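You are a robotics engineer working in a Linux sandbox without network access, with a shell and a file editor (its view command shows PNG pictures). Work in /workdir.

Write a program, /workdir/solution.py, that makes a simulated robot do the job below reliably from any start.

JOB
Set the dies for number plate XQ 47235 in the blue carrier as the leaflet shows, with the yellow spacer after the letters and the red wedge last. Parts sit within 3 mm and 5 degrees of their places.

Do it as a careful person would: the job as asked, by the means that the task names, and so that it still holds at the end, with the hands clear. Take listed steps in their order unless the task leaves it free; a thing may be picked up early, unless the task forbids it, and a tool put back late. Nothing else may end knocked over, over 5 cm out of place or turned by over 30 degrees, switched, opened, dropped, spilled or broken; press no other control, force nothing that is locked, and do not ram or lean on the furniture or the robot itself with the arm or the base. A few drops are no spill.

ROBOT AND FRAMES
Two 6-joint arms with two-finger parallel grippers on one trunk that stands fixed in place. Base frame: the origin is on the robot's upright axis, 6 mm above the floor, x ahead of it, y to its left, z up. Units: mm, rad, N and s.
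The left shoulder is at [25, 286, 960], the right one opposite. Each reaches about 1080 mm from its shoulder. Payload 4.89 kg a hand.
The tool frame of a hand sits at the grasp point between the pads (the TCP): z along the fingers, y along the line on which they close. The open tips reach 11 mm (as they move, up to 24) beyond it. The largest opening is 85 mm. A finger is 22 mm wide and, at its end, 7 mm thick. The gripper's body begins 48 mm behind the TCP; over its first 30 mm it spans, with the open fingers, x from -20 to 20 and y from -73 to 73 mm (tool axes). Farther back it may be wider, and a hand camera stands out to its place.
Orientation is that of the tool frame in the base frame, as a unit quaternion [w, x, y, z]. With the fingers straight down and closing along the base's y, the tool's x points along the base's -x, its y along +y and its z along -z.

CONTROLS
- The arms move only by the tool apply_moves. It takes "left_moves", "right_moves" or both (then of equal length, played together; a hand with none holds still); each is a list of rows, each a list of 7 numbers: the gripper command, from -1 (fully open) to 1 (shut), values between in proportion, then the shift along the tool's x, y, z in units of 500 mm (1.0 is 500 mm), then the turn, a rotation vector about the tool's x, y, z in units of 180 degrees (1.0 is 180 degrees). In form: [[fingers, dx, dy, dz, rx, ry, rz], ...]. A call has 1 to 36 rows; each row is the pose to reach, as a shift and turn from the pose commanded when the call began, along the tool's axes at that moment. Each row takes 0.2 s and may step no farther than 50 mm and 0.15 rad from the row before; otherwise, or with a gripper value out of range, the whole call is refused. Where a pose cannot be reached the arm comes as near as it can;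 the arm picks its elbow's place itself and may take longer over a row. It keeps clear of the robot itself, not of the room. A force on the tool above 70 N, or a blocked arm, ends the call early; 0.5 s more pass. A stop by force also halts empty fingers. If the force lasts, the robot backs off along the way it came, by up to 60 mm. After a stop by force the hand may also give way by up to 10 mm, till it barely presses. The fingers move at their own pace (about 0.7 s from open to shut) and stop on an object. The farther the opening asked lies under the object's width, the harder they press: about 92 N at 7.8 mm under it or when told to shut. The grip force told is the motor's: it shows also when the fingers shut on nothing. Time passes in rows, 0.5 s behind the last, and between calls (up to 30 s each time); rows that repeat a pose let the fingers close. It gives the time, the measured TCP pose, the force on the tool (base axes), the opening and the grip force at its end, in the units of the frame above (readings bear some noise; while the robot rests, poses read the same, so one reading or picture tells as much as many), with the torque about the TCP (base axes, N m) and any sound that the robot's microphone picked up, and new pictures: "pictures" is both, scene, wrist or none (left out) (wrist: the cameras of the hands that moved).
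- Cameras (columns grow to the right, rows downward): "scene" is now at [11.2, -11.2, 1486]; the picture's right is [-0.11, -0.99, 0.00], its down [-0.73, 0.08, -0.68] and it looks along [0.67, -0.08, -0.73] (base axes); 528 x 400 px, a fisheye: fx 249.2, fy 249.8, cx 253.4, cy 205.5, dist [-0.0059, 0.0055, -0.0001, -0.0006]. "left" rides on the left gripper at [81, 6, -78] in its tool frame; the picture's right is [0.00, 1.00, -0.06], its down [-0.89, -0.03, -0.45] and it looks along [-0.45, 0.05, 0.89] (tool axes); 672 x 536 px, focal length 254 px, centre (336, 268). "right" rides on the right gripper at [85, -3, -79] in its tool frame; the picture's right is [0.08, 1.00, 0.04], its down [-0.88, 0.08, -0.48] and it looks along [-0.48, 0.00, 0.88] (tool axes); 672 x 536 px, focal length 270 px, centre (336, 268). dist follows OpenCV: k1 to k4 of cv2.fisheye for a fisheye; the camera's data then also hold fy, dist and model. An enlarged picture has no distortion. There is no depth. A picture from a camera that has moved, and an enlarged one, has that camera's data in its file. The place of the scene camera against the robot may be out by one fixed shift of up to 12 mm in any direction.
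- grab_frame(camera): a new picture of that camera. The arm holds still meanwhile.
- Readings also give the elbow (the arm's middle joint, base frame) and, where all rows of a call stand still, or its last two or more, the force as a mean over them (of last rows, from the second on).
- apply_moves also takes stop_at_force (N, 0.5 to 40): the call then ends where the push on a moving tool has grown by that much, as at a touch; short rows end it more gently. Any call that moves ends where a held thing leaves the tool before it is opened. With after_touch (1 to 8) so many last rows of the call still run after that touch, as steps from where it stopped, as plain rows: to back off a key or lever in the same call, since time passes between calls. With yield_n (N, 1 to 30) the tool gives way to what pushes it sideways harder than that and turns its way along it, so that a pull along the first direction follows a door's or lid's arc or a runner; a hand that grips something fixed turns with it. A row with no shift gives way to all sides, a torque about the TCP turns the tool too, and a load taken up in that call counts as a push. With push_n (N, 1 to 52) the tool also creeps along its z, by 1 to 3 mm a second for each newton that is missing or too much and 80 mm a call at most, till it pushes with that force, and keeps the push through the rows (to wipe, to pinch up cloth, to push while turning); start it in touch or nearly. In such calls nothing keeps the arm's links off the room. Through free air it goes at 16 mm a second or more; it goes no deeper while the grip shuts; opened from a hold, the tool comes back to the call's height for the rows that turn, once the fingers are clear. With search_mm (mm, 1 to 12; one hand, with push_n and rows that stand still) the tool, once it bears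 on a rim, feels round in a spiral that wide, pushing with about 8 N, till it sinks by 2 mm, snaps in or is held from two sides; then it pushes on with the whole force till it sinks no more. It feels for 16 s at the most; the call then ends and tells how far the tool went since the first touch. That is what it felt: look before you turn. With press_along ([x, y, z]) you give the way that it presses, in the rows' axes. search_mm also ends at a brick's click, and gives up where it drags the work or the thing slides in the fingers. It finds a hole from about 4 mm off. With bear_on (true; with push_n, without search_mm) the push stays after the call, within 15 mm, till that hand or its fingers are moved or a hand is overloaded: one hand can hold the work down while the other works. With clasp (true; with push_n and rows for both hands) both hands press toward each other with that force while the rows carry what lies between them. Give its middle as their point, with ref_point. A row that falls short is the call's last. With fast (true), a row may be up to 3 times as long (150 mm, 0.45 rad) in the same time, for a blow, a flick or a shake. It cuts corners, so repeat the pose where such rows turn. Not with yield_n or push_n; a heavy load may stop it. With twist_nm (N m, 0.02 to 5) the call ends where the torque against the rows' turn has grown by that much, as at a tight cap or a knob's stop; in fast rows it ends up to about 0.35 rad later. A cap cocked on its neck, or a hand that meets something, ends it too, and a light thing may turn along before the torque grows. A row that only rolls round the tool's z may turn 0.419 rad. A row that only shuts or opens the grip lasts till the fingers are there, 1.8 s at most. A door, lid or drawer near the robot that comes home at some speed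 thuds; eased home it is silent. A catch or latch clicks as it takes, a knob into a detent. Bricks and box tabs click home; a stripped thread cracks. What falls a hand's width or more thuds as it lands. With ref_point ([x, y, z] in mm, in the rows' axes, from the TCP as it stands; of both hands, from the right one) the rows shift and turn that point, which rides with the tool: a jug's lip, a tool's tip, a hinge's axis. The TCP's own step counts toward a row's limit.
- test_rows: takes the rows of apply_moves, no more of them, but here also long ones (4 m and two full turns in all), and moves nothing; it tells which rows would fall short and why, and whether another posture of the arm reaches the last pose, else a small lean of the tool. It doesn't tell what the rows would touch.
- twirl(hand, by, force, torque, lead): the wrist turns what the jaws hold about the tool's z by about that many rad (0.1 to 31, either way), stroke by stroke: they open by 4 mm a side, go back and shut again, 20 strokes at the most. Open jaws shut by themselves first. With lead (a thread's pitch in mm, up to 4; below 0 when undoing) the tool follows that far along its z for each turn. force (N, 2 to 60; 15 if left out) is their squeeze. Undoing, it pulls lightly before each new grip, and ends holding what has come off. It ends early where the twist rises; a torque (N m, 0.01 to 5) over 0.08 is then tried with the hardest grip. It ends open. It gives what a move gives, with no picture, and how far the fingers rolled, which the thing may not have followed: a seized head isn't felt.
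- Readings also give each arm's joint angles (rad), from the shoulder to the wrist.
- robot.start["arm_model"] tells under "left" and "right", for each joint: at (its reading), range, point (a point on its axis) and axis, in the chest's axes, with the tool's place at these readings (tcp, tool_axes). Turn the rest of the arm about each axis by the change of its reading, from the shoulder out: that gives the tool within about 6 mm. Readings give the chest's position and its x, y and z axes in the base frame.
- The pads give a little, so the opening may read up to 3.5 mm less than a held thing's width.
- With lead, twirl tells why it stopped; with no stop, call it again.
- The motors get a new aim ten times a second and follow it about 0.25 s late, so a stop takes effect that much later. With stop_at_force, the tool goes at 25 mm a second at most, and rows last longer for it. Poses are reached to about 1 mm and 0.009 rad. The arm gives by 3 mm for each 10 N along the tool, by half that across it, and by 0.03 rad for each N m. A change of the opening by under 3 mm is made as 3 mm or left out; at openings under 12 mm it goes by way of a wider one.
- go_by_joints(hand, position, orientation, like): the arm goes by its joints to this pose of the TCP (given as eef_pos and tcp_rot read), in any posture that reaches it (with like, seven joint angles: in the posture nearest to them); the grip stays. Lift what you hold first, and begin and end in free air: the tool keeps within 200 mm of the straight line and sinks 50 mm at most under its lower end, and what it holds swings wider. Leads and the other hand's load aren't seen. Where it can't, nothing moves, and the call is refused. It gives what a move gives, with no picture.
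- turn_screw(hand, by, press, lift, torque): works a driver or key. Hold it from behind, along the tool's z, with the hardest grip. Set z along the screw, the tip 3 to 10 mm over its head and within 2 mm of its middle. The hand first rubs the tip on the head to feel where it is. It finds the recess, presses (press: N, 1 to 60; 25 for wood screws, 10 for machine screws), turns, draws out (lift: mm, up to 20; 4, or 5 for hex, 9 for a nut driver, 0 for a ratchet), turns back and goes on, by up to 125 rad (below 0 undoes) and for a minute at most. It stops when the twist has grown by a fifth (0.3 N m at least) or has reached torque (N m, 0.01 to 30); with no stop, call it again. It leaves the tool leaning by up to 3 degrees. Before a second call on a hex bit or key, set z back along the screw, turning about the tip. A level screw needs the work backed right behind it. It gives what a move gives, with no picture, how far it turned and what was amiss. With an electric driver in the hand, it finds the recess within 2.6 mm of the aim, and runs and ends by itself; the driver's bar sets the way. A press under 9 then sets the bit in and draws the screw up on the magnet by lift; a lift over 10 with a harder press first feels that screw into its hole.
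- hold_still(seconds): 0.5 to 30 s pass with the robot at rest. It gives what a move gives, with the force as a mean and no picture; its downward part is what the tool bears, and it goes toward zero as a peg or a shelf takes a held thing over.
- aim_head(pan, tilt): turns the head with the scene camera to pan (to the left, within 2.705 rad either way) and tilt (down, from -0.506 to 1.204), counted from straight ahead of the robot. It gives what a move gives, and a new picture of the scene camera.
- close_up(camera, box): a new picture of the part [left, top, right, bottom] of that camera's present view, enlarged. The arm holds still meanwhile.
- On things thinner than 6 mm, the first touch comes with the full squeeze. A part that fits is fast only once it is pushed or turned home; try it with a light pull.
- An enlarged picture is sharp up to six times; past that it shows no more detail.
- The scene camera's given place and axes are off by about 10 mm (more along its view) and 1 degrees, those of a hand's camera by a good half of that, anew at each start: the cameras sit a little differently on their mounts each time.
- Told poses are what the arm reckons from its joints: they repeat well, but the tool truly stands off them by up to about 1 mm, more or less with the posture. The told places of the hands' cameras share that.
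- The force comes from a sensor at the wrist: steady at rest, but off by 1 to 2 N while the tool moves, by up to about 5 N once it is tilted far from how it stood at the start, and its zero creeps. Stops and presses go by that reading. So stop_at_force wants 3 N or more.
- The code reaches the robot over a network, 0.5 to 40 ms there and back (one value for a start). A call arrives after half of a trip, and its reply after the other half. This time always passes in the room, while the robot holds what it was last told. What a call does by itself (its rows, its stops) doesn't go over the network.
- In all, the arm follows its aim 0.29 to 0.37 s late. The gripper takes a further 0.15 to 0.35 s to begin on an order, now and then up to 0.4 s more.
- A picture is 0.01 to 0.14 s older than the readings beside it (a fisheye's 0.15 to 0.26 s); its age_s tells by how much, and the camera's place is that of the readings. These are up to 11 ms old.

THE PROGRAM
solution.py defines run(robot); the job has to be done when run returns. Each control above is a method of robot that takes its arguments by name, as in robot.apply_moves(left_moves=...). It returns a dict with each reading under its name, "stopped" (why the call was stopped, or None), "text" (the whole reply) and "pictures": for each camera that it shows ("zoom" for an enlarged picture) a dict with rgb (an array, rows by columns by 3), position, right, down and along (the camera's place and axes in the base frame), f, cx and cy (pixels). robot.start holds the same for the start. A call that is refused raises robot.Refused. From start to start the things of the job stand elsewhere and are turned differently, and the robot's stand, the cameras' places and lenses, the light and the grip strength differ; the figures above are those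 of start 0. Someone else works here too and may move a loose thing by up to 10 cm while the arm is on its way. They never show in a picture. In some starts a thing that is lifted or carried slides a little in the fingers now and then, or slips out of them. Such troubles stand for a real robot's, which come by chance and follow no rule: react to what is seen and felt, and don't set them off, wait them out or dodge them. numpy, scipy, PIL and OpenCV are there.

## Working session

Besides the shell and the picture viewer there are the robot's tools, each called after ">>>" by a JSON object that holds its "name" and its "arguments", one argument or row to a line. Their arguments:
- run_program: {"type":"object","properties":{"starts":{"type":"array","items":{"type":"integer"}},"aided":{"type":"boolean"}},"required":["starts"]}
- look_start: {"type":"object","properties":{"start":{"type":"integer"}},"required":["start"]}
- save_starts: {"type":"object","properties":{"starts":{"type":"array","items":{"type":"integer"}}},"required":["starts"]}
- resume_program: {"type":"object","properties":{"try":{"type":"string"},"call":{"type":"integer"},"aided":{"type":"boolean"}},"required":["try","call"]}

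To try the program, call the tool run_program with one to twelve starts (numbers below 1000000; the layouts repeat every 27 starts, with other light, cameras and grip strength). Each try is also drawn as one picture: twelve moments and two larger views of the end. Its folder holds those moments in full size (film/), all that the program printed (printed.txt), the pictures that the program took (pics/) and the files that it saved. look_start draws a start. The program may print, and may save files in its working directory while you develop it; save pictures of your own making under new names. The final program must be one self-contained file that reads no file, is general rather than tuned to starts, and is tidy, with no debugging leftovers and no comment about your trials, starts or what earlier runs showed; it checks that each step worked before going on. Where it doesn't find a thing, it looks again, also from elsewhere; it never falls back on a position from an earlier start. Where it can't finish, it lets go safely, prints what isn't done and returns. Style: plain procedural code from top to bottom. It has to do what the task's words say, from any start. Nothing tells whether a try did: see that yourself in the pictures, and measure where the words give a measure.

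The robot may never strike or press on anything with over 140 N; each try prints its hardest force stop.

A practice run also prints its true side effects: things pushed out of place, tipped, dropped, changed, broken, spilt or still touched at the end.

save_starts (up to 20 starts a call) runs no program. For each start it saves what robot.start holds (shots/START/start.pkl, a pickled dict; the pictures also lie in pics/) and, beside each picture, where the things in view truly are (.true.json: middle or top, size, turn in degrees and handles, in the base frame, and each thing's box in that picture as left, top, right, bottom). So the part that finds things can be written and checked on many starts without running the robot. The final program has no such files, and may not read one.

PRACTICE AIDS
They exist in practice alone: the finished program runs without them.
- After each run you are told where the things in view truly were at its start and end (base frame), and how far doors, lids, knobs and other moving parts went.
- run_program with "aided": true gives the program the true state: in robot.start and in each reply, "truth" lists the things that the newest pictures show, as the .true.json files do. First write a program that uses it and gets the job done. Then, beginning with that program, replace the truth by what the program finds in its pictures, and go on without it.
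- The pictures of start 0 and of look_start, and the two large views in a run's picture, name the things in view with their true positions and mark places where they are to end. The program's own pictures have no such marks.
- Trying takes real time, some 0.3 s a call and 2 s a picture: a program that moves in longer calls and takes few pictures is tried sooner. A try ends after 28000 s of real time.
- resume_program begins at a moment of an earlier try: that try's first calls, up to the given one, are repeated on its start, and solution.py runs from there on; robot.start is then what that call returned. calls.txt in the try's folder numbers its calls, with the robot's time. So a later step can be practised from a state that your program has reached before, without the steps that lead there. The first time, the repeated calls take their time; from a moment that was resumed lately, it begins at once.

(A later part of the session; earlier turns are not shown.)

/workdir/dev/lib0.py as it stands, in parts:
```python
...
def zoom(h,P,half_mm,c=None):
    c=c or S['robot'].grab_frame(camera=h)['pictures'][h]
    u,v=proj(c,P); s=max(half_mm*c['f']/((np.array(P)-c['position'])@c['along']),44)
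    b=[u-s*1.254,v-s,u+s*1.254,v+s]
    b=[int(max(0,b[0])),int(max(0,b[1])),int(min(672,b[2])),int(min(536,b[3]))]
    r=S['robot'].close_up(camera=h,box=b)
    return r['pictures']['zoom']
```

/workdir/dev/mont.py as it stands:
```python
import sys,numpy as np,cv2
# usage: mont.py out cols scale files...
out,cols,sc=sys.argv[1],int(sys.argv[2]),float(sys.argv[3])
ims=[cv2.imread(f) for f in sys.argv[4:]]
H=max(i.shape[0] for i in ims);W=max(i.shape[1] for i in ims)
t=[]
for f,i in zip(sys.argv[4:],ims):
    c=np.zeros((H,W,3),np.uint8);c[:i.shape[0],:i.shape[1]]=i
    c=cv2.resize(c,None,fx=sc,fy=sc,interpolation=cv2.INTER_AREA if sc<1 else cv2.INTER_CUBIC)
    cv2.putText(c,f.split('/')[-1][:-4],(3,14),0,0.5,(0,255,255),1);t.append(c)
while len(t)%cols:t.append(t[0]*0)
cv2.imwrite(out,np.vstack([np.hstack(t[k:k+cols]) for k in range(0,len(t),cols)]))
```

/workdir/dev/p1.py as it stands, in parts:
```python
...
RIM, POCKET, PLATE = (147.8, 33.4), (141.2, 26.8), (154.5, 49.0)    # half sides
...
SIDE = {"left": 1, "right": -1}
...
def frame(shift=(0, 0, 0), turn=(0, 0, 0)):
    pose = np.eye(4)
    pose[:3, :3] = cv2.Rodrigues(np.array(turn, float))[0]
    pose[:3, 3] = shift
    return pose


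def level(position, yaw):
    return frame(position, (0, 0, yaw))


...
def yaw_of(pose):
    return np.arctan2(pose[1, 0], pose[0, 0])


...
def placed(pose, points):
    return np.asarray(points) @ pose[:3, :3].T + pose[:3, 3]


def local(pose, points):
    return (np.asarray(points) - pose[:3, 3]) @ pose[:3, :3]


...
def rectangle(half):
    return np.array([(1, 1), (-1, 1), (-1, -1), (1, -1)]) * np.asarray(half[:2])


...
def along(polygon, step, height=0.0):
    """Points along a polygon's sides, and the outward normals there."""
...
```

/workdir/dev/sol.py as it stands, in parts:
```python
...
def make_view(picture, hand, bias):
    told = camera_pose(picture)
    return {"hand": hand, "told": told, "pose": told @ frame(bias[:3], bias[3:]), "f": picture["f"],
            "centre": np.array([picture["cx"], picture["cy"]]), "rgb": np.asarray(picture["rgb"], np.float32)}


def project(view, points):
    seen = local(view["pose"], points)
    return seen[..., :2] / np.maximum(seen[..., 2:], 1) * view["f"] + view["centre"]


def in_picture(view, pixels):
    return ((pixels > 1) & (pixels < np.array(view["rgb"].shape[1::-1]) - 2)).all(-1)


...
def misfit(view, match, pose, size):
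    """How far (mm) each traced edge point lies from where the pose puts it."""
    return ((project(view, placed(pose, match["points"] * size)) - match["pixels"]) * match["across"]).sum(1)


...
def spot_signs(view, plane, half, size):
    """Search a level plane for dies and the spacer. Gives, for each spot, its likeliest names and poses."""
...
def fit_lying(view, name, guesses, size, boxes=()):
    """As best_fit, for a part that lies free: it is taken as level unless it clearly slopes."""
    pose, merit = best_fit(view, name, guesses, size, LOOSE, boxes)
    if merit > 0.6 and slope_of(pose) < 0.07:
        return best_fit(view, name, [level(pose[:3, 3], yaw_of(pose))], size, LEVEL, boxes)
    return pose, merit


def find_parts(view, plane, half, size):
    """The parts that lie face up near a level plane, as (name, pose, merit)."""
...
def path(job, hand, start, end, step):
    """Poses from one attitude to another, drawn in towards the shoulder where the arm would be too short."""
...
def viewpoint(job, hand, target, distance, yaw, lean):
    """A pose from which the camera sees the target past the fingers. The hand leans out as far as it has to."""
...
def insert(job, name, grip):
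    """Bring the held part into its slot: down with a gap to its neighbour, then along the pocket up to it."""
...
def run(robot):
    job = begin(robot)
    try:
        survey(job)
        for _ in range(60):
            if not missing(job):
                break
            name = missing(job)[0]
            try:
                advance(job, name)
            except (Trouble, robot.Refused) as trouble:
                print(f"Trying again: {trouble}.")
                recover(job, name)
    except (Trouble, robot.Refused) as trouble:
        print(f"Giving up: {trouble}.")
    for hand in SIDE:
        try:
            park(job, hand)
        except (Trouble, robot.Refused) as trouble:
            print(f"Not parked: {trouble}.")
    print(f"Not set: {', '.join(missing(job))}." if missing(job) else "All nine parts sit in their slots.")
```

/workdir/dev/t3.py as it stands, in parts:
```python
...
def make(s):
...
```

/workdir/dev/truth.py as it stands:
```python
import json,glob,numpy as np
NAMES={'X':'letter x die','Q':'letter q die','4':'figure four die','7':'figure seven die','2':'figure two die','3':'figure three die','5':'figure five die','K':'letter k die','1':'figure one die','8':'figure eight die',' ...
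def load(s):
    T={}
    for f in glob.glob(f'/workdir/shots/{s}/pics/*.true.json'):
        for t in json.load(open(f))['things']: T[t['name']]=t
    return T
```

>>> {"name": "run_program", "arguments": {
  "starts": [0],
  "aided": true
}}

```text
start 0: the program ran to its end; ended at 2449 s after 1410 calls; force stops 0; side effects: none; picture: runs/008_start0/film.png
truly, at the start (base frame, mm): letter x die middle [713.0, -174.0, 750.0], turned -95.0 degrees; letter q die middle [864.0, 136.0, 750.0], turned 142.0 degrees; seal spacer middle [916.0, -150.0, 748.0], turned 158.0 degrees; figure four die middle [846.0, 378.0, 750.0], turned -141.0 degrees; figure seven die middle [743.0, 382.0, 750.0], turned 44.0 degrees; figure two die middle [722.0, -382.0, 745.0], turned -68.0 degrees; figure three die middle [900.0, -250.0, 750.0], turned 111.0 degrees; figure five die middle [881.0, 33.0, 750.0], turned -114.0 degrees; locking wedge middle [871.0, -371.0, 751.0], turned -131.0 degrees; letter k die middle [695.0, 283.0, 750.0], turned -83.0 degrees; die carrier middle [764.0, 70.0, 749.0], turned -83.0 degrees; figure one die middle [777.0, 293.0, 750.0], turned -83.0 degrees; die pan middle [793.0, 73.0, 741.0], turned -83.0 degrees
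truly, at the end (base frame, mm): letter x die middle [661.0, 179.0, 750.0], turned 6.0 degrees; letter q die middle [864.0, 136.0, 750.0], turned 142.0 degrees; seal spacer middle [916.0, -150.0, 748.0], turned 158.0 degrees; figure four die middle [847.0, 378.0, 750.0], turned -141.0 degrees; figure seven die middle [744.0, 382.0, 750.0], turned 44.0 degrees; figure two die middle [722.0, -382.0, 745.0], turned -68.0 degrees; figure three die middle [901.0, -250.0, 750.0], turned 111.0 degrees; figure five die middle [882.0, 33.0, 750.0], turned -114.0 degrees; locking wedge middle [871.0, -371.0, 751.0], turned -131.0 degrees; letter k die middle [696.0, 283.0, 750.0], turned -83.0 degrees; figure one die middle [778.0, 293.0, 750.0], turned -83.0 degrees
 801.8 y-83.8 s2.0>) {left w55 m6.5 tilt-2.2 tcp[0.3 0.1 8.6]}
1393  fit -> (<764.3 68.8 757.7 y-83.7 s0.0> 0.71) carrier view#1393 moved [2.  0.7 0. ]
1394     TRUTH letter x die [749.0, 201.0, 792.0] -84.0 2 [781.0, 803.0]
1395      TRUTH letter x die [750.0, 201.0, 769.0] -84.0 2 [758.0, 780.0]
1395  feel  left <750.2 197.0 779.7 y96.2 s2.2> -> 6.93 at <750.0 196.9 786.6 y96.2 s2.2> F[0.2, -1.2, 2.2] w52.8/71 stopped in row 13 (left hand): the force on the tool changed by as much as was asked; the 
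1396  feel  left <750.0 196.9 779.7 y96.2 s2.2> -> 6.83 at <750.1 196.9 786.5 y96.3 s2.6> F[0.1, -1.2, 2.1] w52.8/70 stopped in row 3 (left hand): the force on the tool changed by as much as was asked; the c
1397  feel  left <750.1 196.9 779.7 y96.3 s2.6> -> 6.83 at <750.4 196.8 786.5 y96.3 s2.4> F[-0.5, -1.8, 2.4] w52.8/70 stopped in row 3 (left hand): the force on the tool changed by as much as was asked; the c
1398  feel  left <750.4 196.8 779.7 y96.3 s2.4> -> 6.83 at <750.4 196.8 786.5 y96.4 s2.6> F[0.7, -1.8, 2.0] w52.8/70 stopped in row 3 (left hand): the force on the tool changed by as much as was asked; the c
1399     TRUTH letter x die [749.0, 201.0, 792.0] -84.0 1 [781.0, 803.0]
Trying again: X does not go into its slot.
1399 recover  X
1401     TRUTH letter x die [661.0, 179.0, 793.0] 6.0 2 [782.0, 804.0]
1402      TRUTH letter x die [661.0, 179.0, 750.0] 6.0 2 [739.0, 761.0]
1402  feel  left <665.0 179.1 750.3 y-173.6 s2.2> -> 17.21 at <665.1 179.2 767.5 y-173.7 s2.2> F[-0.4, -1.3, 1.8] w52.8/71 stopped in row 20 (left hand): the force on the tool changed by as much as was asked; the 
1403  set_fingers  left 63.29 -> None at <665.1 179.2 767.6 y-173.7 s2.2> F[-0.2, -1.5, 0.9] w63.6/0 
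1404  search_part  X [664.7 178.8 755.8]
1406   find_parts view#1406 <664.7 178.8 755.8 y-83.9 s0.0> (130 130) -> ((X <661.7 178.9 751.2 y6.1 s0.3> 0.99) (K <698.8 288.1 749.3 y-83.6 s0.8> 0.99) (1 <784.8 297.6 749.8 y-83.5 s1.4> 0.99)) 
1406 plan  X -> ({left w55 m6.5 tilt-0.0 tcp[ 0.   0.  10.2]} None) 
1406 examine  X {left w55 m6.5 tilt-0.0 tcp[ 0.   0.  10.2]}
1408  best_fit -> (<664.3 179.0 757.3 y6.2 s0.3> 0.94) X view#1408 moved [ 2.6 -0.2  6.1]
1408  best_fit -> (<664.3 179.0 757.3 y6.2 s0.3> 0.94) X view#1408 moved [ 0. -0. -0.]
1408  fit -> (<664.3 179.0 757.3 y6.2 s0.3> 0.97) X view#1408 moved [-0.  0.  0.]
1408  fit -> (<664.2 179.1 757.3 y-174.2 s0.6> 0.71) X view#1408 moved [ 0.1 -0.1 -0. ]
1408 = -> False 
Not set: X, Q, spacer, 4, 7, 2, 3, 5, wedge.
```

```bash
cd /workdir; grep -v TRUTH runs/008_start0/printed.txt | head -60 | cut -c1-330
```

```text
  3 see_carrier  view#3 <800.0 0.0 760.0 y-90.0 s0.0> -> <753.8 65.1 763.1 y-83.3 s0.6> 
  5  see_carrier  view#5 <753.8 65.1 763.1 y-83.3 s0.0> -> <756.4 65.6 762.8 y-83.3 s0.5> 
  7  see_carrier  view#7 <753.8 65.1 763.1 y-83.3 s0.0> -> <766.1 62.9 765.5 y-83.2 s0.5> 
  9  see_carrier  view#9 <753.8 65.1 763.1 y-83.3 s0.0> -> <755.5 65.9 759.4 y-83.6 s0.7> 
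 11  see_carrier  view#11 <753.8 65.1 763.1 y-83.3 s0.0> -> <758.5 74.8 765.0 y-83.1 s0.9> 
 13  see_carrier  view#13 <753.8 65.1 763.1 y-83.3 s0.0> -> <755.3 68.2 761.7 y-83.4 s0.6> 
 13 true_camera  left -> True <763.8 69.8 759.4 y-83.5 s0.0> size 1.0241 bias [0.7 5.1 0.3] [-0.5, 0.44, 0.43]
 16  see_carrier  view#16 <763.8 69.8 759.4 y-83.5 s0.0> -> <759.0 71.1 752.0 y-83.8 s0.3> 
 18  see_carrier  view#18 <763.8 69.8 759.4 y-83.5 s0.0> -> <763.1 63.9 753.0 y-83.8 s1.1> 
 20  see_carrier  view#20 <763.8 69.8 759.4 y-83.5 s0.0> -> <761.3 70.3 751.0 y-83.7 s0.4> 
 22  see_carrier  view#22 <763.8 69.8 759.4 y-83.5 s0.0> -> <762.9 77.3 755.0 y-83.8 s0.6> 
 24  see_carrier  view#24 <763.8 69.8 759.4 y-83.5 s0.0> -> <759.2 72.9 753.1 y-83.8 s0.7> 
 24 true_camera  right -> True <763.4 70.8 757.7 y-83.9 s0.0> size 1.0471 bias [-1.3  6.5 -8.1] [-0.46, -0.12, 0.04]
 26 find_parts view#26 <841.2 -328.2 755.8 y-83.9 s0.0> (150 185) -> ((2 <717.6 -383.3 745.0 y-68.2 s1.8> 0.99) (3 <904.2 -246.8 751.6 y111.1 s0.9> 0.99) (wedge <872.9 -372.2 748.0 y48.7 s1.8> 0.96)) 
 28 find_parts view#28 <812.5 -59.8 755.8 y-83.9 s0.0> (150 185) -> ((X <709.3 -177.5 750.4 y-95.3 s0.9> 0.99) (8 <828.8 -147.4 750.2 y-84.0 s1.4> 0.99) (5 <886.0 37.2 750.7 y-114.9 s1.8> 0.98)) 
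 31 find_parts view#31 <783.9 208.7 755.8 y-83.9 s0.0> (150 185) -> ((K <692.6 287.0 744.7 y-83.8 s1.8> 0.99) (1 <779.1 296.9 743.8 y-83.7 s4.4> 0.99) (Q <869.1 132.3 745.7 y142.1 s1.0> 0.99)) 
 33 find_parts view#33 <755.2 477.2 755.8 y-83.9 s0.0> (150 185) -> ((7 <743.8 377.7 747.9 y44.0 s0.7> 0.99) (4 <851.4 373.4 747.5 y-140.9 s0.9> 0.99)) 
 33 measure_pan -> None <793.9 75.3 736.9 y-83.5 s0.0> [827.  345.2]
 33 plan  X -> ({left w55 m6.5 tilt-0.0 tcp[ 0.   0.  10.2]} None) 
 33 examine  X {left w55 m6.5 tilt-0.0 tcp[ 0.   0.  10.2]}
 35  best_fit -> (<709.3 -177.5 750.4 y-95.3 s0.9> 0.00) X view#35 moved [0. 0. 0.]
 35  search_part  X [ 709.3 -177.5  750.4]
 39   find_parts view#39 <709.3 -177.5 755.8 y-83.9 s0.0> (130 130) -> ((8 <832.5 -143.5 755.4 y-84.0 s0.2> 0.99) (X <698.9 -249.7 754.2 y-96.3 s0.6> 0.99)) 
 39 = -> False 
 39 plan  X -> ({right w55 m6.5 tilt-8.0 tcp[ 1.3  0.  11.5]} None) 
 39 examine  X {right w55 m6.5 tilt-8.0 tcp[ 1.3  0.  11.5]}
 41  best_fit -> (<699.5 -248.8 761.0 y-96.1 s0.2> 0.96) X view#41 moved [-0.9  0.5  6.9]
 41  best_fit -> (<699.5 -248.7 761.1 y-96.1 s0.1> 0.96) X view#41 moved [-0.  0.  0.]
 41  fit -> (<699.5 -248.7 761.0 y-96.1 s0.1> 0.99) X view#41 moved [ 0. -0. -0.]
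 41  fit -> (<699.8 -249.0 760.5 y83.4 s1.3> 0.74) X view#41 moved [-0.2 -0.3 -0.6]
 41 = -> False 
 41 plan  X -> ({right w55 m6.5 tilt-8.0 tcp[ 1.3  0.  11.5]} None) 
 41 examine  X {right w55 m6.5 tilt-8.0 tcp[ 1.3  0.  11.5]}
 43  best_fit -> (<699.3 -249.2 760.6 y-96.1 s0.2> 0.96) X view#43 moved [ 0.4 -0.2 -0.4]
 43  best_fit -> (<699.3 -249.1 760.6 y-96.1 s0.1> 0.96) X view#43 moved [-0.  0.  0.]
 43  fit -> (<699.3 -249.1 760.6 y-96.1 s0.1> 0.99) X view#43 moved [ 0. -0. -0.]
 43  fit -> (<699.6 -249.4 760.0 y83.3 s1.6> 0.73) X view#43 moved [-0.2 -0.3 -0.7]
 43 = -> True 
 43 pick  X {right w55 m6.5 tilt-8.0 tcp[ 1.3  0.  11.5]}
 45  feel  right <699.2 -250.4 772.2 y83.9 s7.9> -> 0.15 at <699.6 -250.4 771.9 y84.0 s8.0> F[0.3, 0.1, 0.8] w68.4/0 
 46  set_fingers  right 45.29 -> None at <699.5 -250.4 772.0 y84.0 s8.0> F[0.0, 0.5, 0.9] w52.8/70 
 48 insert  X {right w55 m6.5 tilt-8.0 tcp[ 1.3  0.  11.5]}
 50   best_fit -> (<750.7 201.0 802.1 y-84.2 s0.6> 0.91) X view#50 moved [0.  0.4 1.3]
 50  measure_held  X {right w55 m6.5 tilt-8.6 tcp[ 1.3 -0.4 10.2]} -> (view#50 <750.7 201.0 802.1 y-84.2 s0.6>) {right w55 m6.5 tilt-8.6 tcp[ 1.3 -0.4 10.2]}
 50  fit -> (<761.4 68.4 757.7 y-84.0 s0.0> 0.73) carrier view#50 moved [ 2.2 -2.2  0. ]
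 52  feel  right <747.7 195.6 781.3 y96.2 s8.6> -> 10.50 at <748.3 195.6 791.8 y96.0 s8.8> F[-1.0, -0.1, 1.0] w52.8/69 stopped in row 13 (right hand): the force on the tool changed by as much as was asked; the
 55   best_fit -> (<748.6 201.1 801.8 y-83.7 s0.3> 0.91) X view#55 moved [-0.1 -0.6  0.2]
 55  measure_held  X {right w55 m6.5 tilt-8.5 tcp[ 1.5  0.3 10. ]} -> (view#55 <748.6 201.1 801.8 y-83.7 s0.3>) {right w55 m6.5 tilt-8.5 tcp[ 1.5  0.3 10. ]}
 55  fit -> (<763.6 68.6 757.7 y-83.9 s0.0> 0.64) carrier view#55 moved [ 2.2 -0.1  0. ]
 57  feel  right <750.2 195.7 781.1 y96.3 s8.5> -> 10.93 at <750.9 196.1 792.0 y96.7 s8.4> F[-0.9, 0.0, 1.0] w52.8/69 stopped in row 13 (right hand): the force on the tool changed by as much as was asked; the
 60   best_fit -> (<748.9 200.8 801.3 y-84.1 s0.1> 0.91) X view#60 moved [-0.2  0.4  0. ]
 60  measure_held  X {right w55 m6.5 tilt-8.6 tcp[ 1.6 -0.1 10. ]} -> (view#60 <748.9 200.8 801.3 y-84.1 s0.1>) {right w55 m6.5 tilt-8.6 tcp[ 1.6 -0.1 10. ]}
 60  fit -> (<763.8 68.7 757.7 y-83.9 s0.0> 0.64) carrier view#60 moved [2.1 0.1 0. ]
 62  feel  right <750.0 195.6 781.1 y96.4 s8.6> -> 10.85 at <750.7 196.0 791.9 y96.1 s8.9> F[-1.6, 0.5, 1.1] w52.8/70 stopped in row 13 (right hand): the force on the tool changed by as much as was asked; the
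 65   best_fit -> (<748.5 200.5 801.1 y-83.7 s0.1> 0.91) X view#65 moved [ 0.6 -0.1  0.3]
 65  measure_held  X {right w55 m6.5 tilt-8.5 tcp[1.1 0.  9.8]} -> (view#65 <748.5 200.5 801.1 y-83.7 s0.1>) {right w55 m6.5 tilt-8.5 tcp[1.1 0.  9.8]}
 65  fit -> (<763.9 68.2 757.7 y-83.9 s0.0> 0.64) carrier view#65 moved [2.5 0.2 0. ]
 67  feel  right <750.3 195.8 780.8 y96.3 s8.5> -> 10.98 at <750.2 195.9 791.8 y96.6 s8.8> F[-1.0, -0.4, 0.6] w52.8/69 stopped in row 13 (right hand): the force on the tool changed by as much as was asked; the
Trying again: X does not go into its slot.
 68 recover  X
```

```bash
cd /workdir; ls runs/008_start0/pics | head -24 | tr '\n' ' '; cat runs/008_start0/pics/$(ls runs/008_start0/pics | grep zoom.json | head -1); cat > /tmp/cov.py <<'E'
import sys;sys.path.insert(0,'/workdir/dev')
from t3 import *
np.set_printoptions(suppress=True,precision=2)
job=make(0); rng=np.random.default_rng(0)
pts,nrm=along(rectangle(RIM),6)
def sim(hand,views):
    out=[]
    P=[viewpoint(job,hand,job['carrier'][:3,3],d,yaw_of(job['carrier'])+np.pi/2+y,np.array(l))@job['mount'][hand] for y,l,d in views]
    for it in range(25):
        S=[]
        for p in P:
            v={'pose':p@frame(rng.normal(0,0.3,3),rng.normal(0,0.0006,3)),'f':254,'centre':np.array([336,268]),'rgb':np.zeros((536,672,1))}
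            w=placed(job['carrier'],pts);px=project(v,w);t=project(v,w+np.cross(nrm@job['carrier'][:3,:3].T,[0,0,1]))-px
            ac=t[:,::-1]*(1,-1)/np.linalg.norm(t,axis=1,keepdims=True); z=254/local(v['pose'],w)[:,2]; ok=in_picture(v,px)&(px[:,1]<400)
            S.append((v,p,{'points':pts[ok],'pixels':(px+rng.normal(0,0.1,px.shape))[ok],'across':(ac/z[:,None])[ok]}))
        def res(x):
            return np.concatenate([misfit({**v,'pose':p@frame(x[5:8],x[8:])},m,level(x[:3],x[3]),x[4]) for v,p,m in S]+[x[5:8]/10,x[8:]*50])
        x0=np.r_[job['carrier'][:3,3],yaw_of(job['carrier']),1,np.zeros(6)]
        x=least_squares(res,x0,x_scale='jac').x-x0; x[3]*=57;x[8:]*=57;x[4]*=100
        out.append(x)
    print(np.std(out,axis=0))
for views in (
 ((0,(0,0),250),(1.4,(0,-.3),250),(0,(.45,0),250),(-1.4,(0,.3),250),(-.3,(.1,0),250)),
 ((0,(0,0),400),(1.4,(0,-.3),260),(0,(.45,0),220),(-1.4,(0,.3),260),(0,(0,0),160)),
 ((0,(0,0),400),(1.5,(0,-.5),220),(0,(.5,0),220),(-1.5,(0,.5),220),(0,(0,0),160)),
 ((0,(0,0),400),(1.5,(0,-.5),220),(0,(.5,0),200),(-1.5,(0,.5),220),(0,(-.2,0),160),(1.5,(0,0.3),200),(-1.5,(0,-0.3),200)),
 ((0,(0,0),400),(1.5,(0,.4),220),(0,(.5,0),200),(-1.5,(0,-.4),220),(0,(0,0),160)),
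 ((0,(0,0),400),(1.5,(0,.4),220),(0,(.6,0),200),(-1.5,(0,-.4),220),(0,(0,0),160),(2.5,(0,0),200)),
 ):
    for h in SIDE:
        try: sim(h,views)
        except Trouble as e: print(e)
    print()
E
python3 /tmp/cov.py
```

```text
000_left.json 000_left.png 000_right.json 000_right.png 000_scene.json 000_scene.png 003_zoom.json 003_zoom.png 006_zoom.json 006_zoom.png 008_zoom.json 008_zoom.png 011_zoom.json 011_zoom.png 013_zoom.json 013_zoom.png 016_zoom.json 016_zoom.png 020_zoom.json 020_zoom.png 022_zoom.json 022_zoom.png 025_zoom.json 025_zoom.png {"position": [705.0, 15.8, 1148.2], "right": [-0.0007, 0.9998, 0.0206], "down": [0.8613, -0.0098, 0.508], "along": [0.5081, 0.0182, -0.8611], "f": 258.3, "cx": 341.6, "cy": 272.5, "age_s": 0.035}[0.26 0.25 0.79 0.25 0.31 0.91 1.66 0.53 0.31 0.15 0.25]
[0.29 0.31 1.45 0.3  0.55 1.1  1.35 0.46 0.21 0.25 0.26]

[0.31 0.26 0.76 0.19 0.18 0.71 0.81 0.7  0.1  0.14 0.19]
[0.31 0.27 0.96 0.27 0.2  0.67 0.85 0.79 0.11 0.14 0.25]

[0.25 0.29 0.52 0.24 0.16 0.51 0.58 0.8  0.09 0.12 0.22]
[0.23 0.29 0.72 0.25 0.19 0.46 0.61 0.82 0.11 0.11 0.24]

[0.14 0.15 0.52 0.15 0.21 0.46 0.58 0.72 0.1  0.11 0.14]
[0.18 0.22 0.57 0.27 0.2  0.36 0.69 0.72 0.11 0.11 0.24]

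[0.21 0.2  0.77 0.17 0.14 0.45 0.73 0.65 0.1  0.12 0.15]
[0.27 0.22 1.3  0.26 0.2  0.41 1.12 1.24 0.1  0.15 0.22]

[0.15 0.19 0.79 0.15 0.16 0.56 0.59 0.56 0.08 0.12 0.13]
[0.17 0.22 0.9  0.16 0.2  0.51 0.81 0.86 0.11 0.11 0.16]
```

```bash
cd /workdir; python3 - <<'E'
s=open('/tmp/cov.py').read()
s=s.replace("job['carrier'][:3,3],d,yaw_of","placed(job['carrier'],(u,0,0)),d,yaw_of").replace("for y,l,d in views","for y,l,d,u in views")
a=s.index('for views in (');b=s.index('    for h in SIDE')
s=s[:a]+'''for views in (
 ((0,(0,0),400,0),(1.5,(0,-.5),220,0),(0,(.5,0),220,100),(-1.5,(0,.5),220,0),(0,(0,0),170,-80)),
 ((0,(0,0),400,0),(1.5,(0,-.5),220,0),(0,(.5,0),220,110),(-1.5,(0,.5),220,0),(0,(0,0),170,-100),(0,(0,0),170,100)),
 ((0,(0,0),380,0),(1.5,(0,-.5),220,0),(0,(.6,0),200,0),(-1.5,(0,.5),220,0),(0,(0,0),170,-110),(0,(0,0),170,110)),
 ((0,(0,0),380,0),(1.5,(0,-.6),200,0),(0,(.6,0),200,0),(-1.5,(0,.6),200,0),(0,(-.1,0),160,-110),(0,(-.1,0),160,110)),
 ):
'''+s[b:]
s=s.replace("range(25)","range(60)")
open('/tmp/cov.py','w').write(s)
E
python3 /tmp/cov.py; sed -n 1,40p runs/008_start0/calls.txt | tr '\n' ';'
```

```text
[0.3  0.2  0.71 0.21 0.22 0.43 0.64 0.67 0.12 0.11 0.19]
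[0.34 0.23 0.85 0.17 0.2  0.42 0.81 0.76 0.14 0.09 0.16]

[0.27 0.19 0.61 0.1  0.18 0.4  0.49 0.61 0.1  0.08 0.1 ]
[0.25 0.24 0.7  0.11 0.18 0.34 0.62 0.65 0.11 0.07 0.11]

[0.24 0.2  0.6  0.13 0.16 0.36 0.65 0.57 0.12 0.07 0.12]
[0.22 0.23 0.7  0.13 0.19 0.44 0.63 0.57 0.12 0.09 0.12]

[0.19 0.22 0.45 0.14 0.15 0.36 0.65 0.43 0.11 0.08 0.13]
[0.23 0.26 0.63 0.12 0.17 0.41 0.54 0.67 0.1  0.09 0.11]

1 1.5 s apply_moves;2 3.9 s apply_moves;3 3.9 s close_up;4 6.2 s apply_moves;5 6.2 s close_up;6 9.9 s apply_moves;7 9.9 s close_up;8 14.1 s apply_moves;9 14.1 s close_up;10 18.4 s apply_moves;11 18.4 s close_up;12 21.7 s apply_moves;13 21.7 s close_up;14 25.0 s apply_moves;15 28.6 s apply_moves;16 28.6 s close_up;17 32.2 s apply_moves;18 32.3 s close_up;19 36.3 s apply_moves;20 36.4 s close_up;21 40.6 s apply_moves;22 40.6 s close_up;23 43.9 s apply_moves;24 43.9 s close_up;25 47.0 s apply_moves;26 47.0 s close_up;27 51.4 s apply_moves;28 51.4 s close_up;29 56.8 s apply_moves;30 59.5 s apply_moves;31 59.5 s close_up;32 63.7 s apply_moves;33 63.8 s close_up;34 69.8 s apply_moves;35 69.9 s close_up;36 71.0 s apply_moves;37 74.9 s apply_moves;38 77.5 s apply_moves;39 77.5 s close_up;40 82.9 s apply_moves;
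```

```bash
cd /workdir; python3 dev/mont.py /tmp/m.png 4 0.7 $(ls runs/008_start0/pics/*zoom.png | head -20)
```

```text
(no output)
```

View /tmp/m.png

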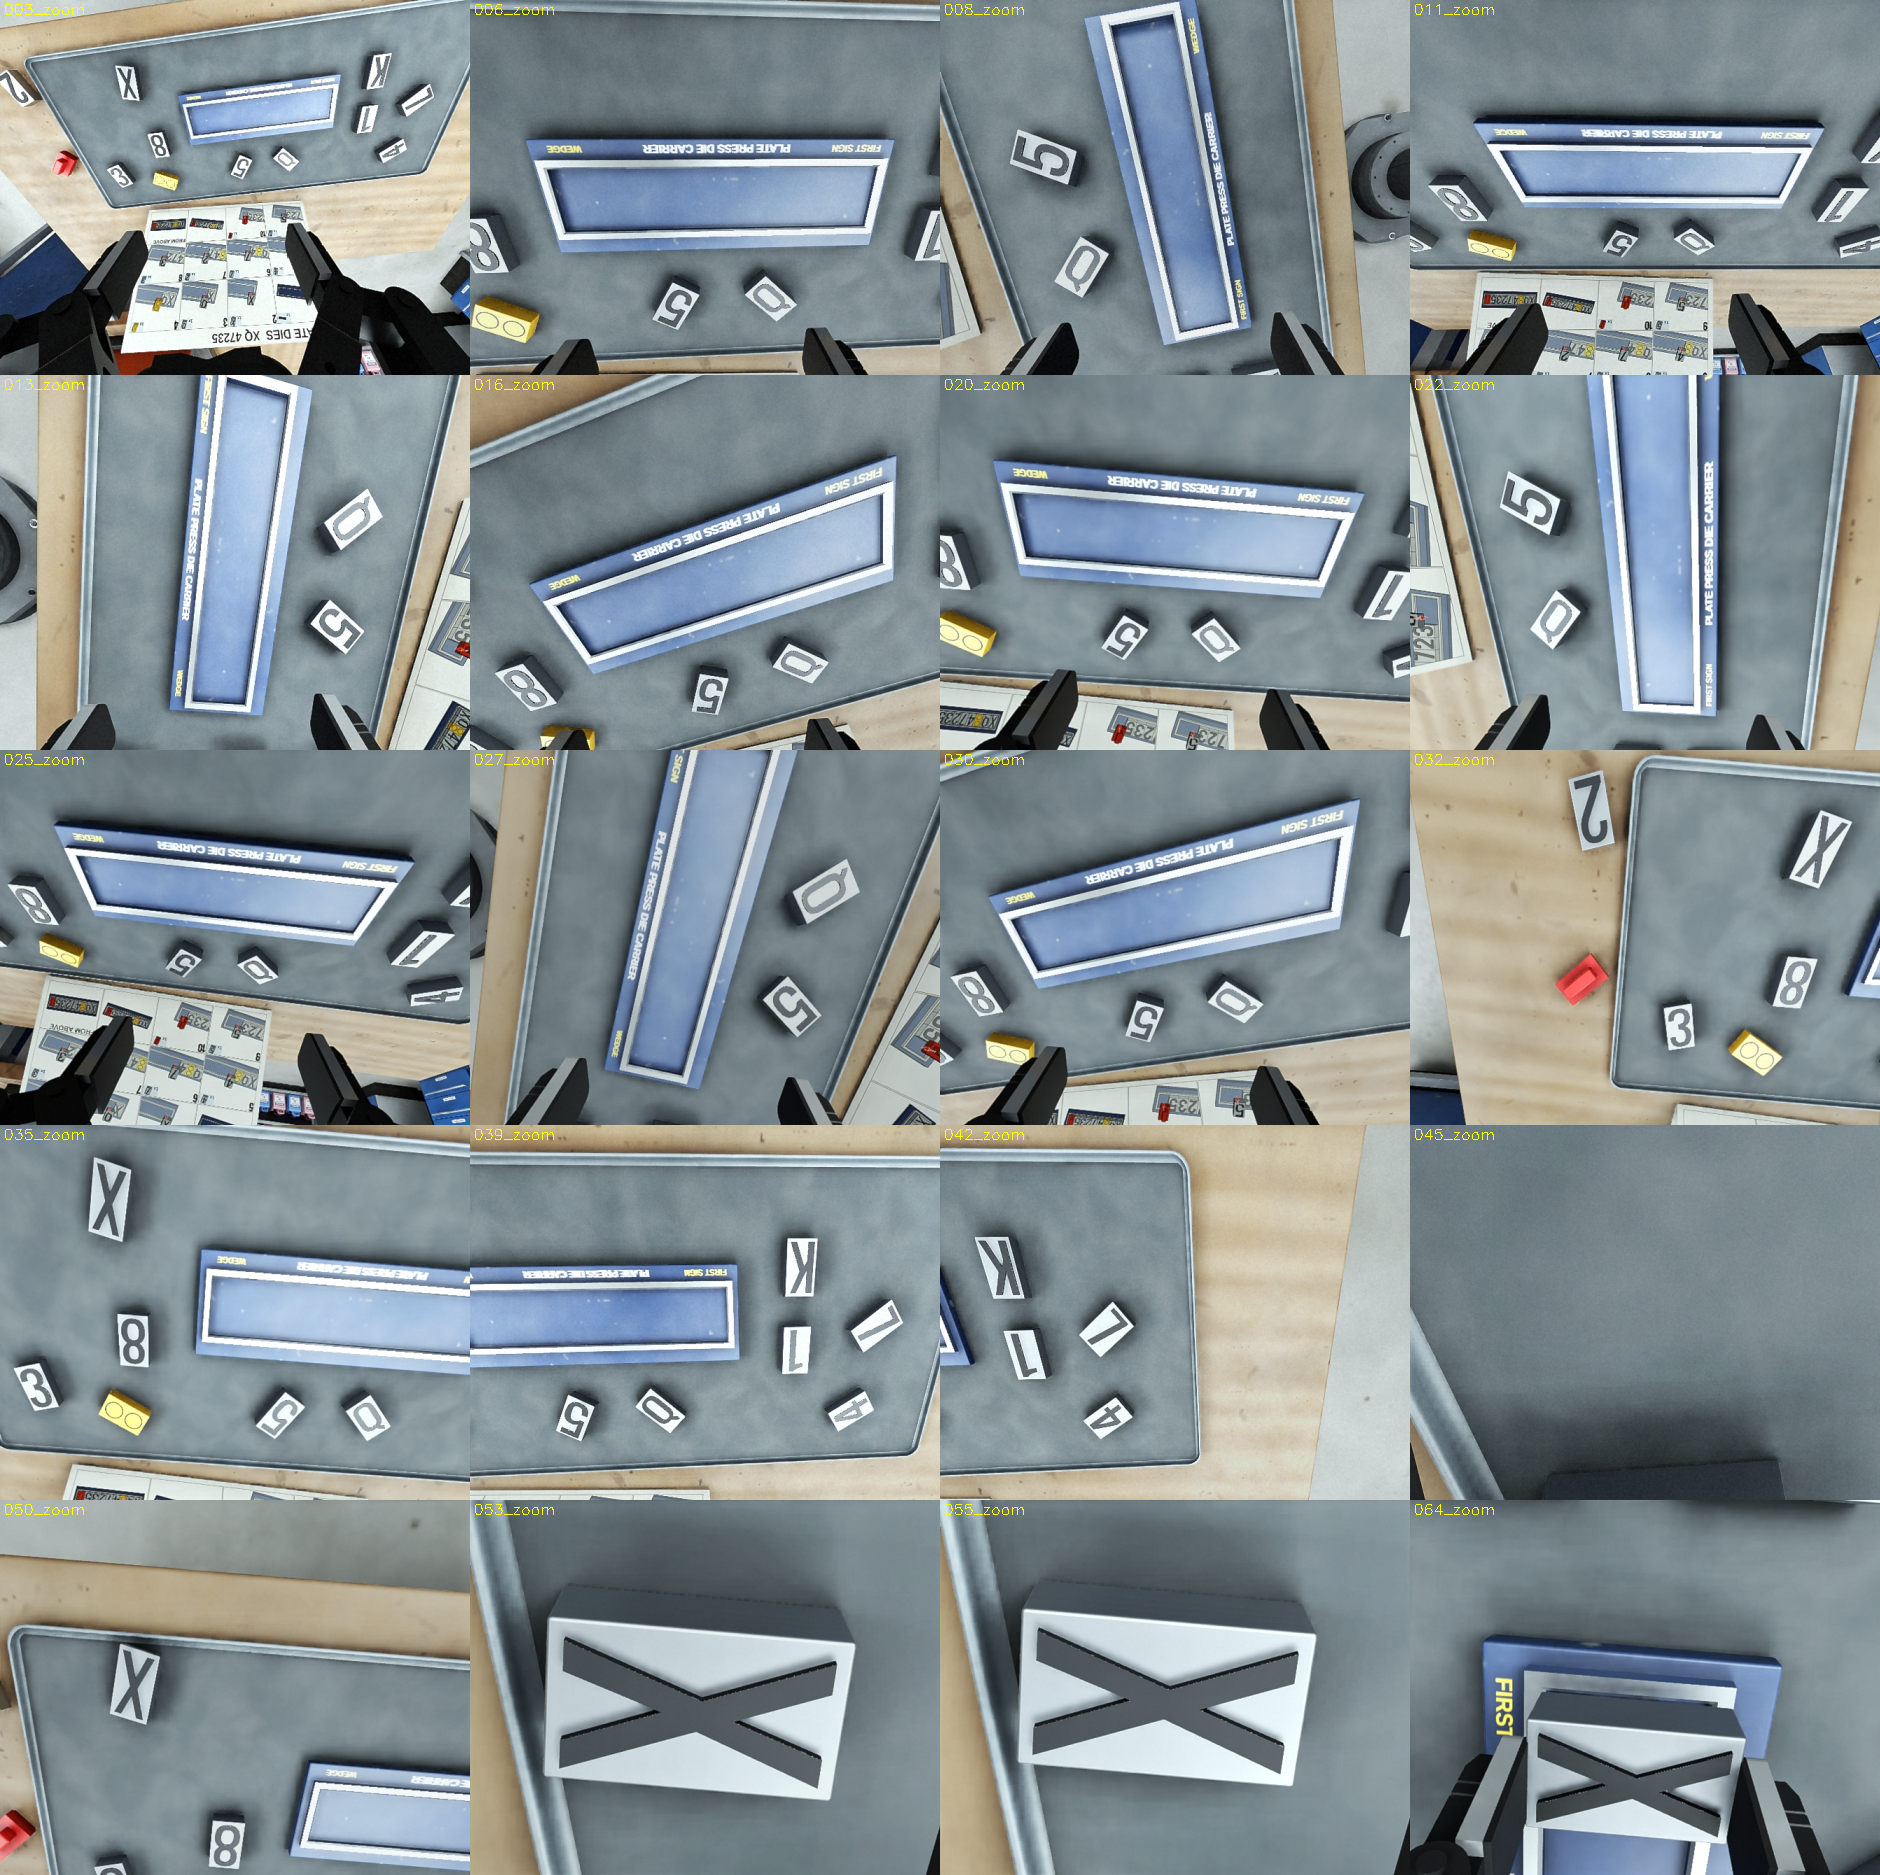

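```bash
cd /workdir; cat > dev/replay.py <<'E'
import sys,glob,json,re;sys.path.insert(0,'/workdir/dev')
from sol import *
import sol
np.set_printoptions(suppress=True,precision=2,linewidth=200)
def pic(f):
    d=json.load(open(f[:-4]+'.json')); d={k:np.array(v) if isinstance(v,list) else v for k,v in d.items()}; d['rgb']=cv2.imread(f)[...,::-1].copy(); return d
def files(run):
    run=glob.glob(f'/workdir/runs/{run:03d}_*')[0]
    calls=[int(l.split()[0]) for l in open(run+'/calls.txt') if 'close_up' in l]
    return dict(zip(calls,sorted(glob.glob(run+'/pics/*zoom.png'),key=lambda f:int(f.split('/')[-1].split('_')[0]))))
def biases(run):
    run=glob.glob(f'/workdir/runs/{run:03d}_*')[0]; B={}
    for m in re.finditer(r'true_camera\s+(\w+) -> True (<.*?>) size (\S+) bias \[(.*?)\] \[(.*?)\]',open(run+'/printed.txt').read()):
        B[m[1]]=np.r_[np.array(m[4].split(),float),np.radians(np.array(m[5].split(','),float))]; B['size']=float(m[3]); B['carrier']=P(m[2])
    return B
def P(s):
    v=s.strip('<>').split(); return level([float(x) for x in v[:3]],np.radians(float(v[3][1:])))
def view_of(run,n,hand,bias=None):
    v=make_view(pic(files(run)[n]),hand,biases(run)[hand] if bias is None else bias); v['hand boxes']=[]; return v
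if __name__=='__main__':
    F=files(int(sys.argv[1])); import os
    os.system('python3 /workdir/dev/mont.py /tmp/m.png %s %s '%(sys.argv[2],sys.argv[3])+' '.join(F[int(n)] for n in sys.argv[4:]))
E
cat > /tmp/a.py <<'E'
from replay import *
x=np.load('/workdir/dev/x0.npy');d=x[12:18].copy(); d[3:]/=200; print(d[:3],np.degrees(d[3:]),x[6:9],np.degrees(x[9:12]/200))
for n,c in ((28,(812.5,-59.8,757)),(26,(841,-328,757))):
    v=view_of(8,n,'right',d); pl=level(c,np.radians(-83.9))
    sp=spot_signs(v,pl,(150,185),1.0)
    for s in sp: print([(nm,g[0][:2,3].round(),round(np.degrees(yaw_of(g[0]))),round(fit_lying(v,nm,g,1.0)[1],2)) for nm,g in s])
    print([(a,b[:3,3],c) for a,b,c in find_parts(v,pl,(150,185),1.0)])
E
PYTHONPATH=dev python3 /tmp/a.py
```

```text
Traceback (most recent call last):
  File "/tmp/a.py", line 1, in <module>
    from replay import *
  File "/workdir/dev/replay.py", line 2, in <module>
    from sol import *
  File "/workdir/dev/sol.py", line 12, in <module>
    import cv2
ModuleNotFoundError: No module named 'cv2'
```

```bash
cd /workdir; echo $PYTHONPATH; PYTHONPATH=$PYTHONPATH:dev python3 /tmp/a.py
```

```text
[-1.17  4.79  1.05] [-0.21 -0.08 -0.34] [-0.38  2.14  5.07] [-0.66  0.57  0.44]
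[('8', array([ 827., -145.]), -84, np.float32(0.99)), ('8', array([ 828., -144.]), 96, np.float32(0.86)), ('3', array([ 827., -145.]), -84, np.float32(0.81))]
[('X', array([ 712., -175.]), -94, np.float32(0.99)), ('X', array([ 714., -175.]), 86, np.float32(0.96)), ('K', array([ 711., -175.]), -94, np.float32(0.56))]
[('5', array([881.,  33.]), -114, np.float32(0.98)), ('8', array([881.,  33.]), -114, np.float32(0.64)), ('3', array([881.,  33.]), -114, np.float32(0.62))]
[('7', array([978.,  40.]), 16, np.float64(0.65)), ('1', array([975.,  44.]), 6, np.float64(0.65)), ('7', array([983.,  37.]), -164, np.float64(0.59))]
[('7', array([975., 109.]), 16, np.float64(0.65)), ('1', array([972., 109.]), 6, np.float64(0.65)), ('7', array([979., 106.]), -164, np.float32(0.64))]
[('1', array([716., -30.]), 6, np.float64(0.49)), ('7', array([719., -25.]), 16, np.float64(0.5)), ('4', array([717., -26.]), 6, np.float64(0.45))]
[('7', array([981.,  -5.]), 16, np.float64(0.55)), ('1', array([979.,  -3.]), 6, np.float32(0.4)), ('7', array([985.,  -9.]), -164, np.float32(0.62))]
[('1', array([721., -64.]), 6, np.float64(0.53)), ('7', array([722., -60.]), 16, np.float64(0.53)), ('4', array([723., -64.]), 6, np.float64(0.42))]
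[('7', array([982., -29.]), 16, np.float64(0.55)), ('1', array([980., -27.]), 6, np.float32(0.71)), ('7', array([986., -35.]), -164, np.float32(0.61))]
[('1', array([800., -89.]), 96, np.float64(0.52)), ('7', array([802., -86.]), 106, np.float64(0.54)), ('1', array([802., -88.]), 86, np.float32(0.54))]
[('1', array([777., -92.]), 96, np.float64(0.59)), ('7', array([770., -90.]), 106, np.float32(0.6)), ('1', array([770., -92.]), 86, np.float64(0.54))]
[('spacer', array([ 915., -151.]), -24, np.float32(0.98)), ('spacer', array([ 915., -151.]), 156, np.float32(0.98)), ('8', array([ 915., -151.]), -24, np.float32(0.49))]
[('7', array([984., -60.]), 16, np.float64(0.59)), ('1', array([982., -64.]), 6, np.float32(0.75)), ('7', array([988., -63.]), -164, np.float32(0.6))]
[('7', array([985., -82.]), 16, np.float64(0.62)), ('1', array([982., -82.]), 6, np.float32(0.75)), ('7', array([990., -89.]), -164, np.float64(0.55))]
[('1', array([982.,  79.]), 176, np.float64(0.6)), ('7', array([981.,  80.]), -164, np.float64(0.54)), ('7', array([978.,  82.]), 16, 0.0)]
[('1', array([714.,  -6.]), 6, np.float64(0.51)), ('7', array([717.,  -6.]), 16, np.float64(0.51)), ('4', array([715.,  -6.]), 6, np.float64(0.49))]
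[('1', array([790.,  -1.]), 6, np.float64(0.64)), ('7', array([793.,   3.]), 16, np.float64(0.49)), ('4', array([792.,  -4.]), 6, np.float64(0.58))]
[('1', array([782.,  81.]), 6, np.float64(0.67)), ('7', array([784.,  81.]), 16, np.float64(0.56)), ('4', array([783.,  82.]), 6, np.float32(0.58))]
[('1', array([ 970., -175.]), 6, np.float32(0.65)), ('7', array([ 972., -179.]), 16, np.float32(0.55)), ('4', array([ 970., -175.]), 6, np.float32(0.52))]
[('1', array([ 886., -139.]), -24, np.float64(0.48)), ('4', array([ 888., -138.]), -24, np.float64(0.45)), ('K', array([ 883., -136.]), 156, np.float64(0.42))]
[('8', array([ 826.48, -144.55,  758.41]), np.float32(0.99408567)), ('X', array([ 712.51, -173.91,  759.35]), np.float32(0.98954636)), ('5', array([880.05,  32.08, 758.29]), np.float32(0.978852)), ('spacer', array([ 914.11, -149.75,  759.23]), np.float32(0.983095))]
[('2', array([ 723., -382.]), -64, np.float32(0.99)), ('7', array([ 720., -383.]), -84, np.float32(0.56)), ('3', array([ 721., -383.]), -64, np.float32(0.6))]
[('3', array([ 901., -250.]), 116, np.float32(0.99)), ('8', array([ 901., -250.]), 116, np.float32(0.81)), ('8', array([ 901., -250.]), -64, np.float32(0.74))]
[('1', array([ 785., -326.]), -84, np.float64(0.64)), ('4', array([ 787., -326.]), -84, np.float32(0.54)), ('K', array([ 788., -322.]), 96, np.float64(0.55))]
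[('1', array([ 902., -336.]), 96, np.float32(0.73)), ('7', array([ 898., -335.]), 106, np.float32(0.55)), ('1', array([ 903., -336.]), 86, np.float32(0.7))]
[('1', array([ 999., -170.]), 176, np.float64(0.57)), ('7', array([ 998., -166.]), -164, np.float64(0.49)), ('K', array([ 999., -166.]), 26, np.float32(0.45))]
[('1', array([1001., -197.]), -174, np.float64(0.69)), ('7', array([ 999., -193.]), -164, np.float64(0.55)), ('K', array([1000., -197.]), 26, np.float32(0.35))]
[('1', array([ 775., -351.]), 96, np.float32(0.71)), ('K', array([ 773., -355.]), -84, np.float32(0.55)), ('1', array([ 774., -351.]), 86, np.float64(0.72))]
[('1', array([ 761., -329.]), -84, np.float64(0.64)), ('7', array([ 762., -331.]), -74, np.float32(0.48)), ('1', array([ 761., -329.]), -94, np.float32(0.64))]
[('1', array([ 975., -214.]), 6, np.float32(0.66)), ('7', array([ 978., -218.]), 16, np.float32(0.66)), ('4', array([ 976., -212.]), 6, np.float32(0.56))]
[('1', array([ 979., -249.]), 6, np.float64(0.69)), ('7', array([ 982., -253.]), 16, np.float64(0.67)), ('4', array([ 980., -248.]), 6, np.float32(0.56))]
[('1', array([ 819., -322.]), -84, np.float32(0.61)), ('7', array([ 817., -324.]), -74, np.float64(0.51)), ('4', array([ 816., -323.]), -84, np.float32(0.53))]
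[('1', array([ 925., -333.]), 96, np.float32(0.69)), ('K', array([ 926., -337.]), -84, np.float32(0.4)), ('1', array([ 925., -333.]), 86, np.float32(0.67))]
[('1', array([ 912., -311.]), -84, np.float32(0.61)), ('4', array([ 914., -312.]), -84, np.float32(0.52)), ('7', array([ 910., -314.]), -74, np.float64(0.52))]
[('1', array([ 945., -308.]), -84, np.float32(0.59)), ('7', array([ 949., -310.]), -74, np.float64(0.53)), ('4', array([ 941., -309.]), -84, np.float32(0.52))]
[('7', array([ 984., -273.]), 16, np.float64(0.71)), ('1', array([ 982., -274.]), 6, np.float64(0.71)), ('4', array([ 983., -276.]), 6, np.float32(0.55))]
[('1', array([ 849., -319.]), -84, np.float32(0.59)), ('4', array([ 845., -320.]), -84, np.float32(0.52)), ('K', array([ 849., -315.]), 96, np.float32(0.51))]
[('1', array([ 739., -355.]), 96, np.float32(0.64)), ('7', array([ 735., -352.]), 106, np.float32(0.56)), ('4', array([ 742., -353.]), 96, np.float32(0.53))]
[('1', array([ 862., -382.]), 46, np.float64(0.53)), ('7', array([ 865., -380.]), 56, np.float32(0.53)), ('4', array([ 865., -382.]), 46, np.float64(0.45))]
[('1', array([ 973., -191.]), 6, np.float32(0.63)), ('7', array([ 975., -191.]), 16, np.float64(0.65)), ('4', array([ 974., -191.]), 6, np.float32(0.49))]
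[('1', array([ 718., -201.]), 86, np.float64(0.52)), ('7', array([ 717., -199.]), 96, np.float64(0.52)), ('4', array([ 715., -199.]), 86, np.float64(0.46))]
[('2', array([ 721.96, -382.47,  754.23]), np.float32(0.99425036)), ('3', array([ 899.55, -250.95,  759.18]), np.float32(0.9918569)), ('wedge', array([ 870.21, -370.94,  756.47]), np.float32(0.9622693))]
```

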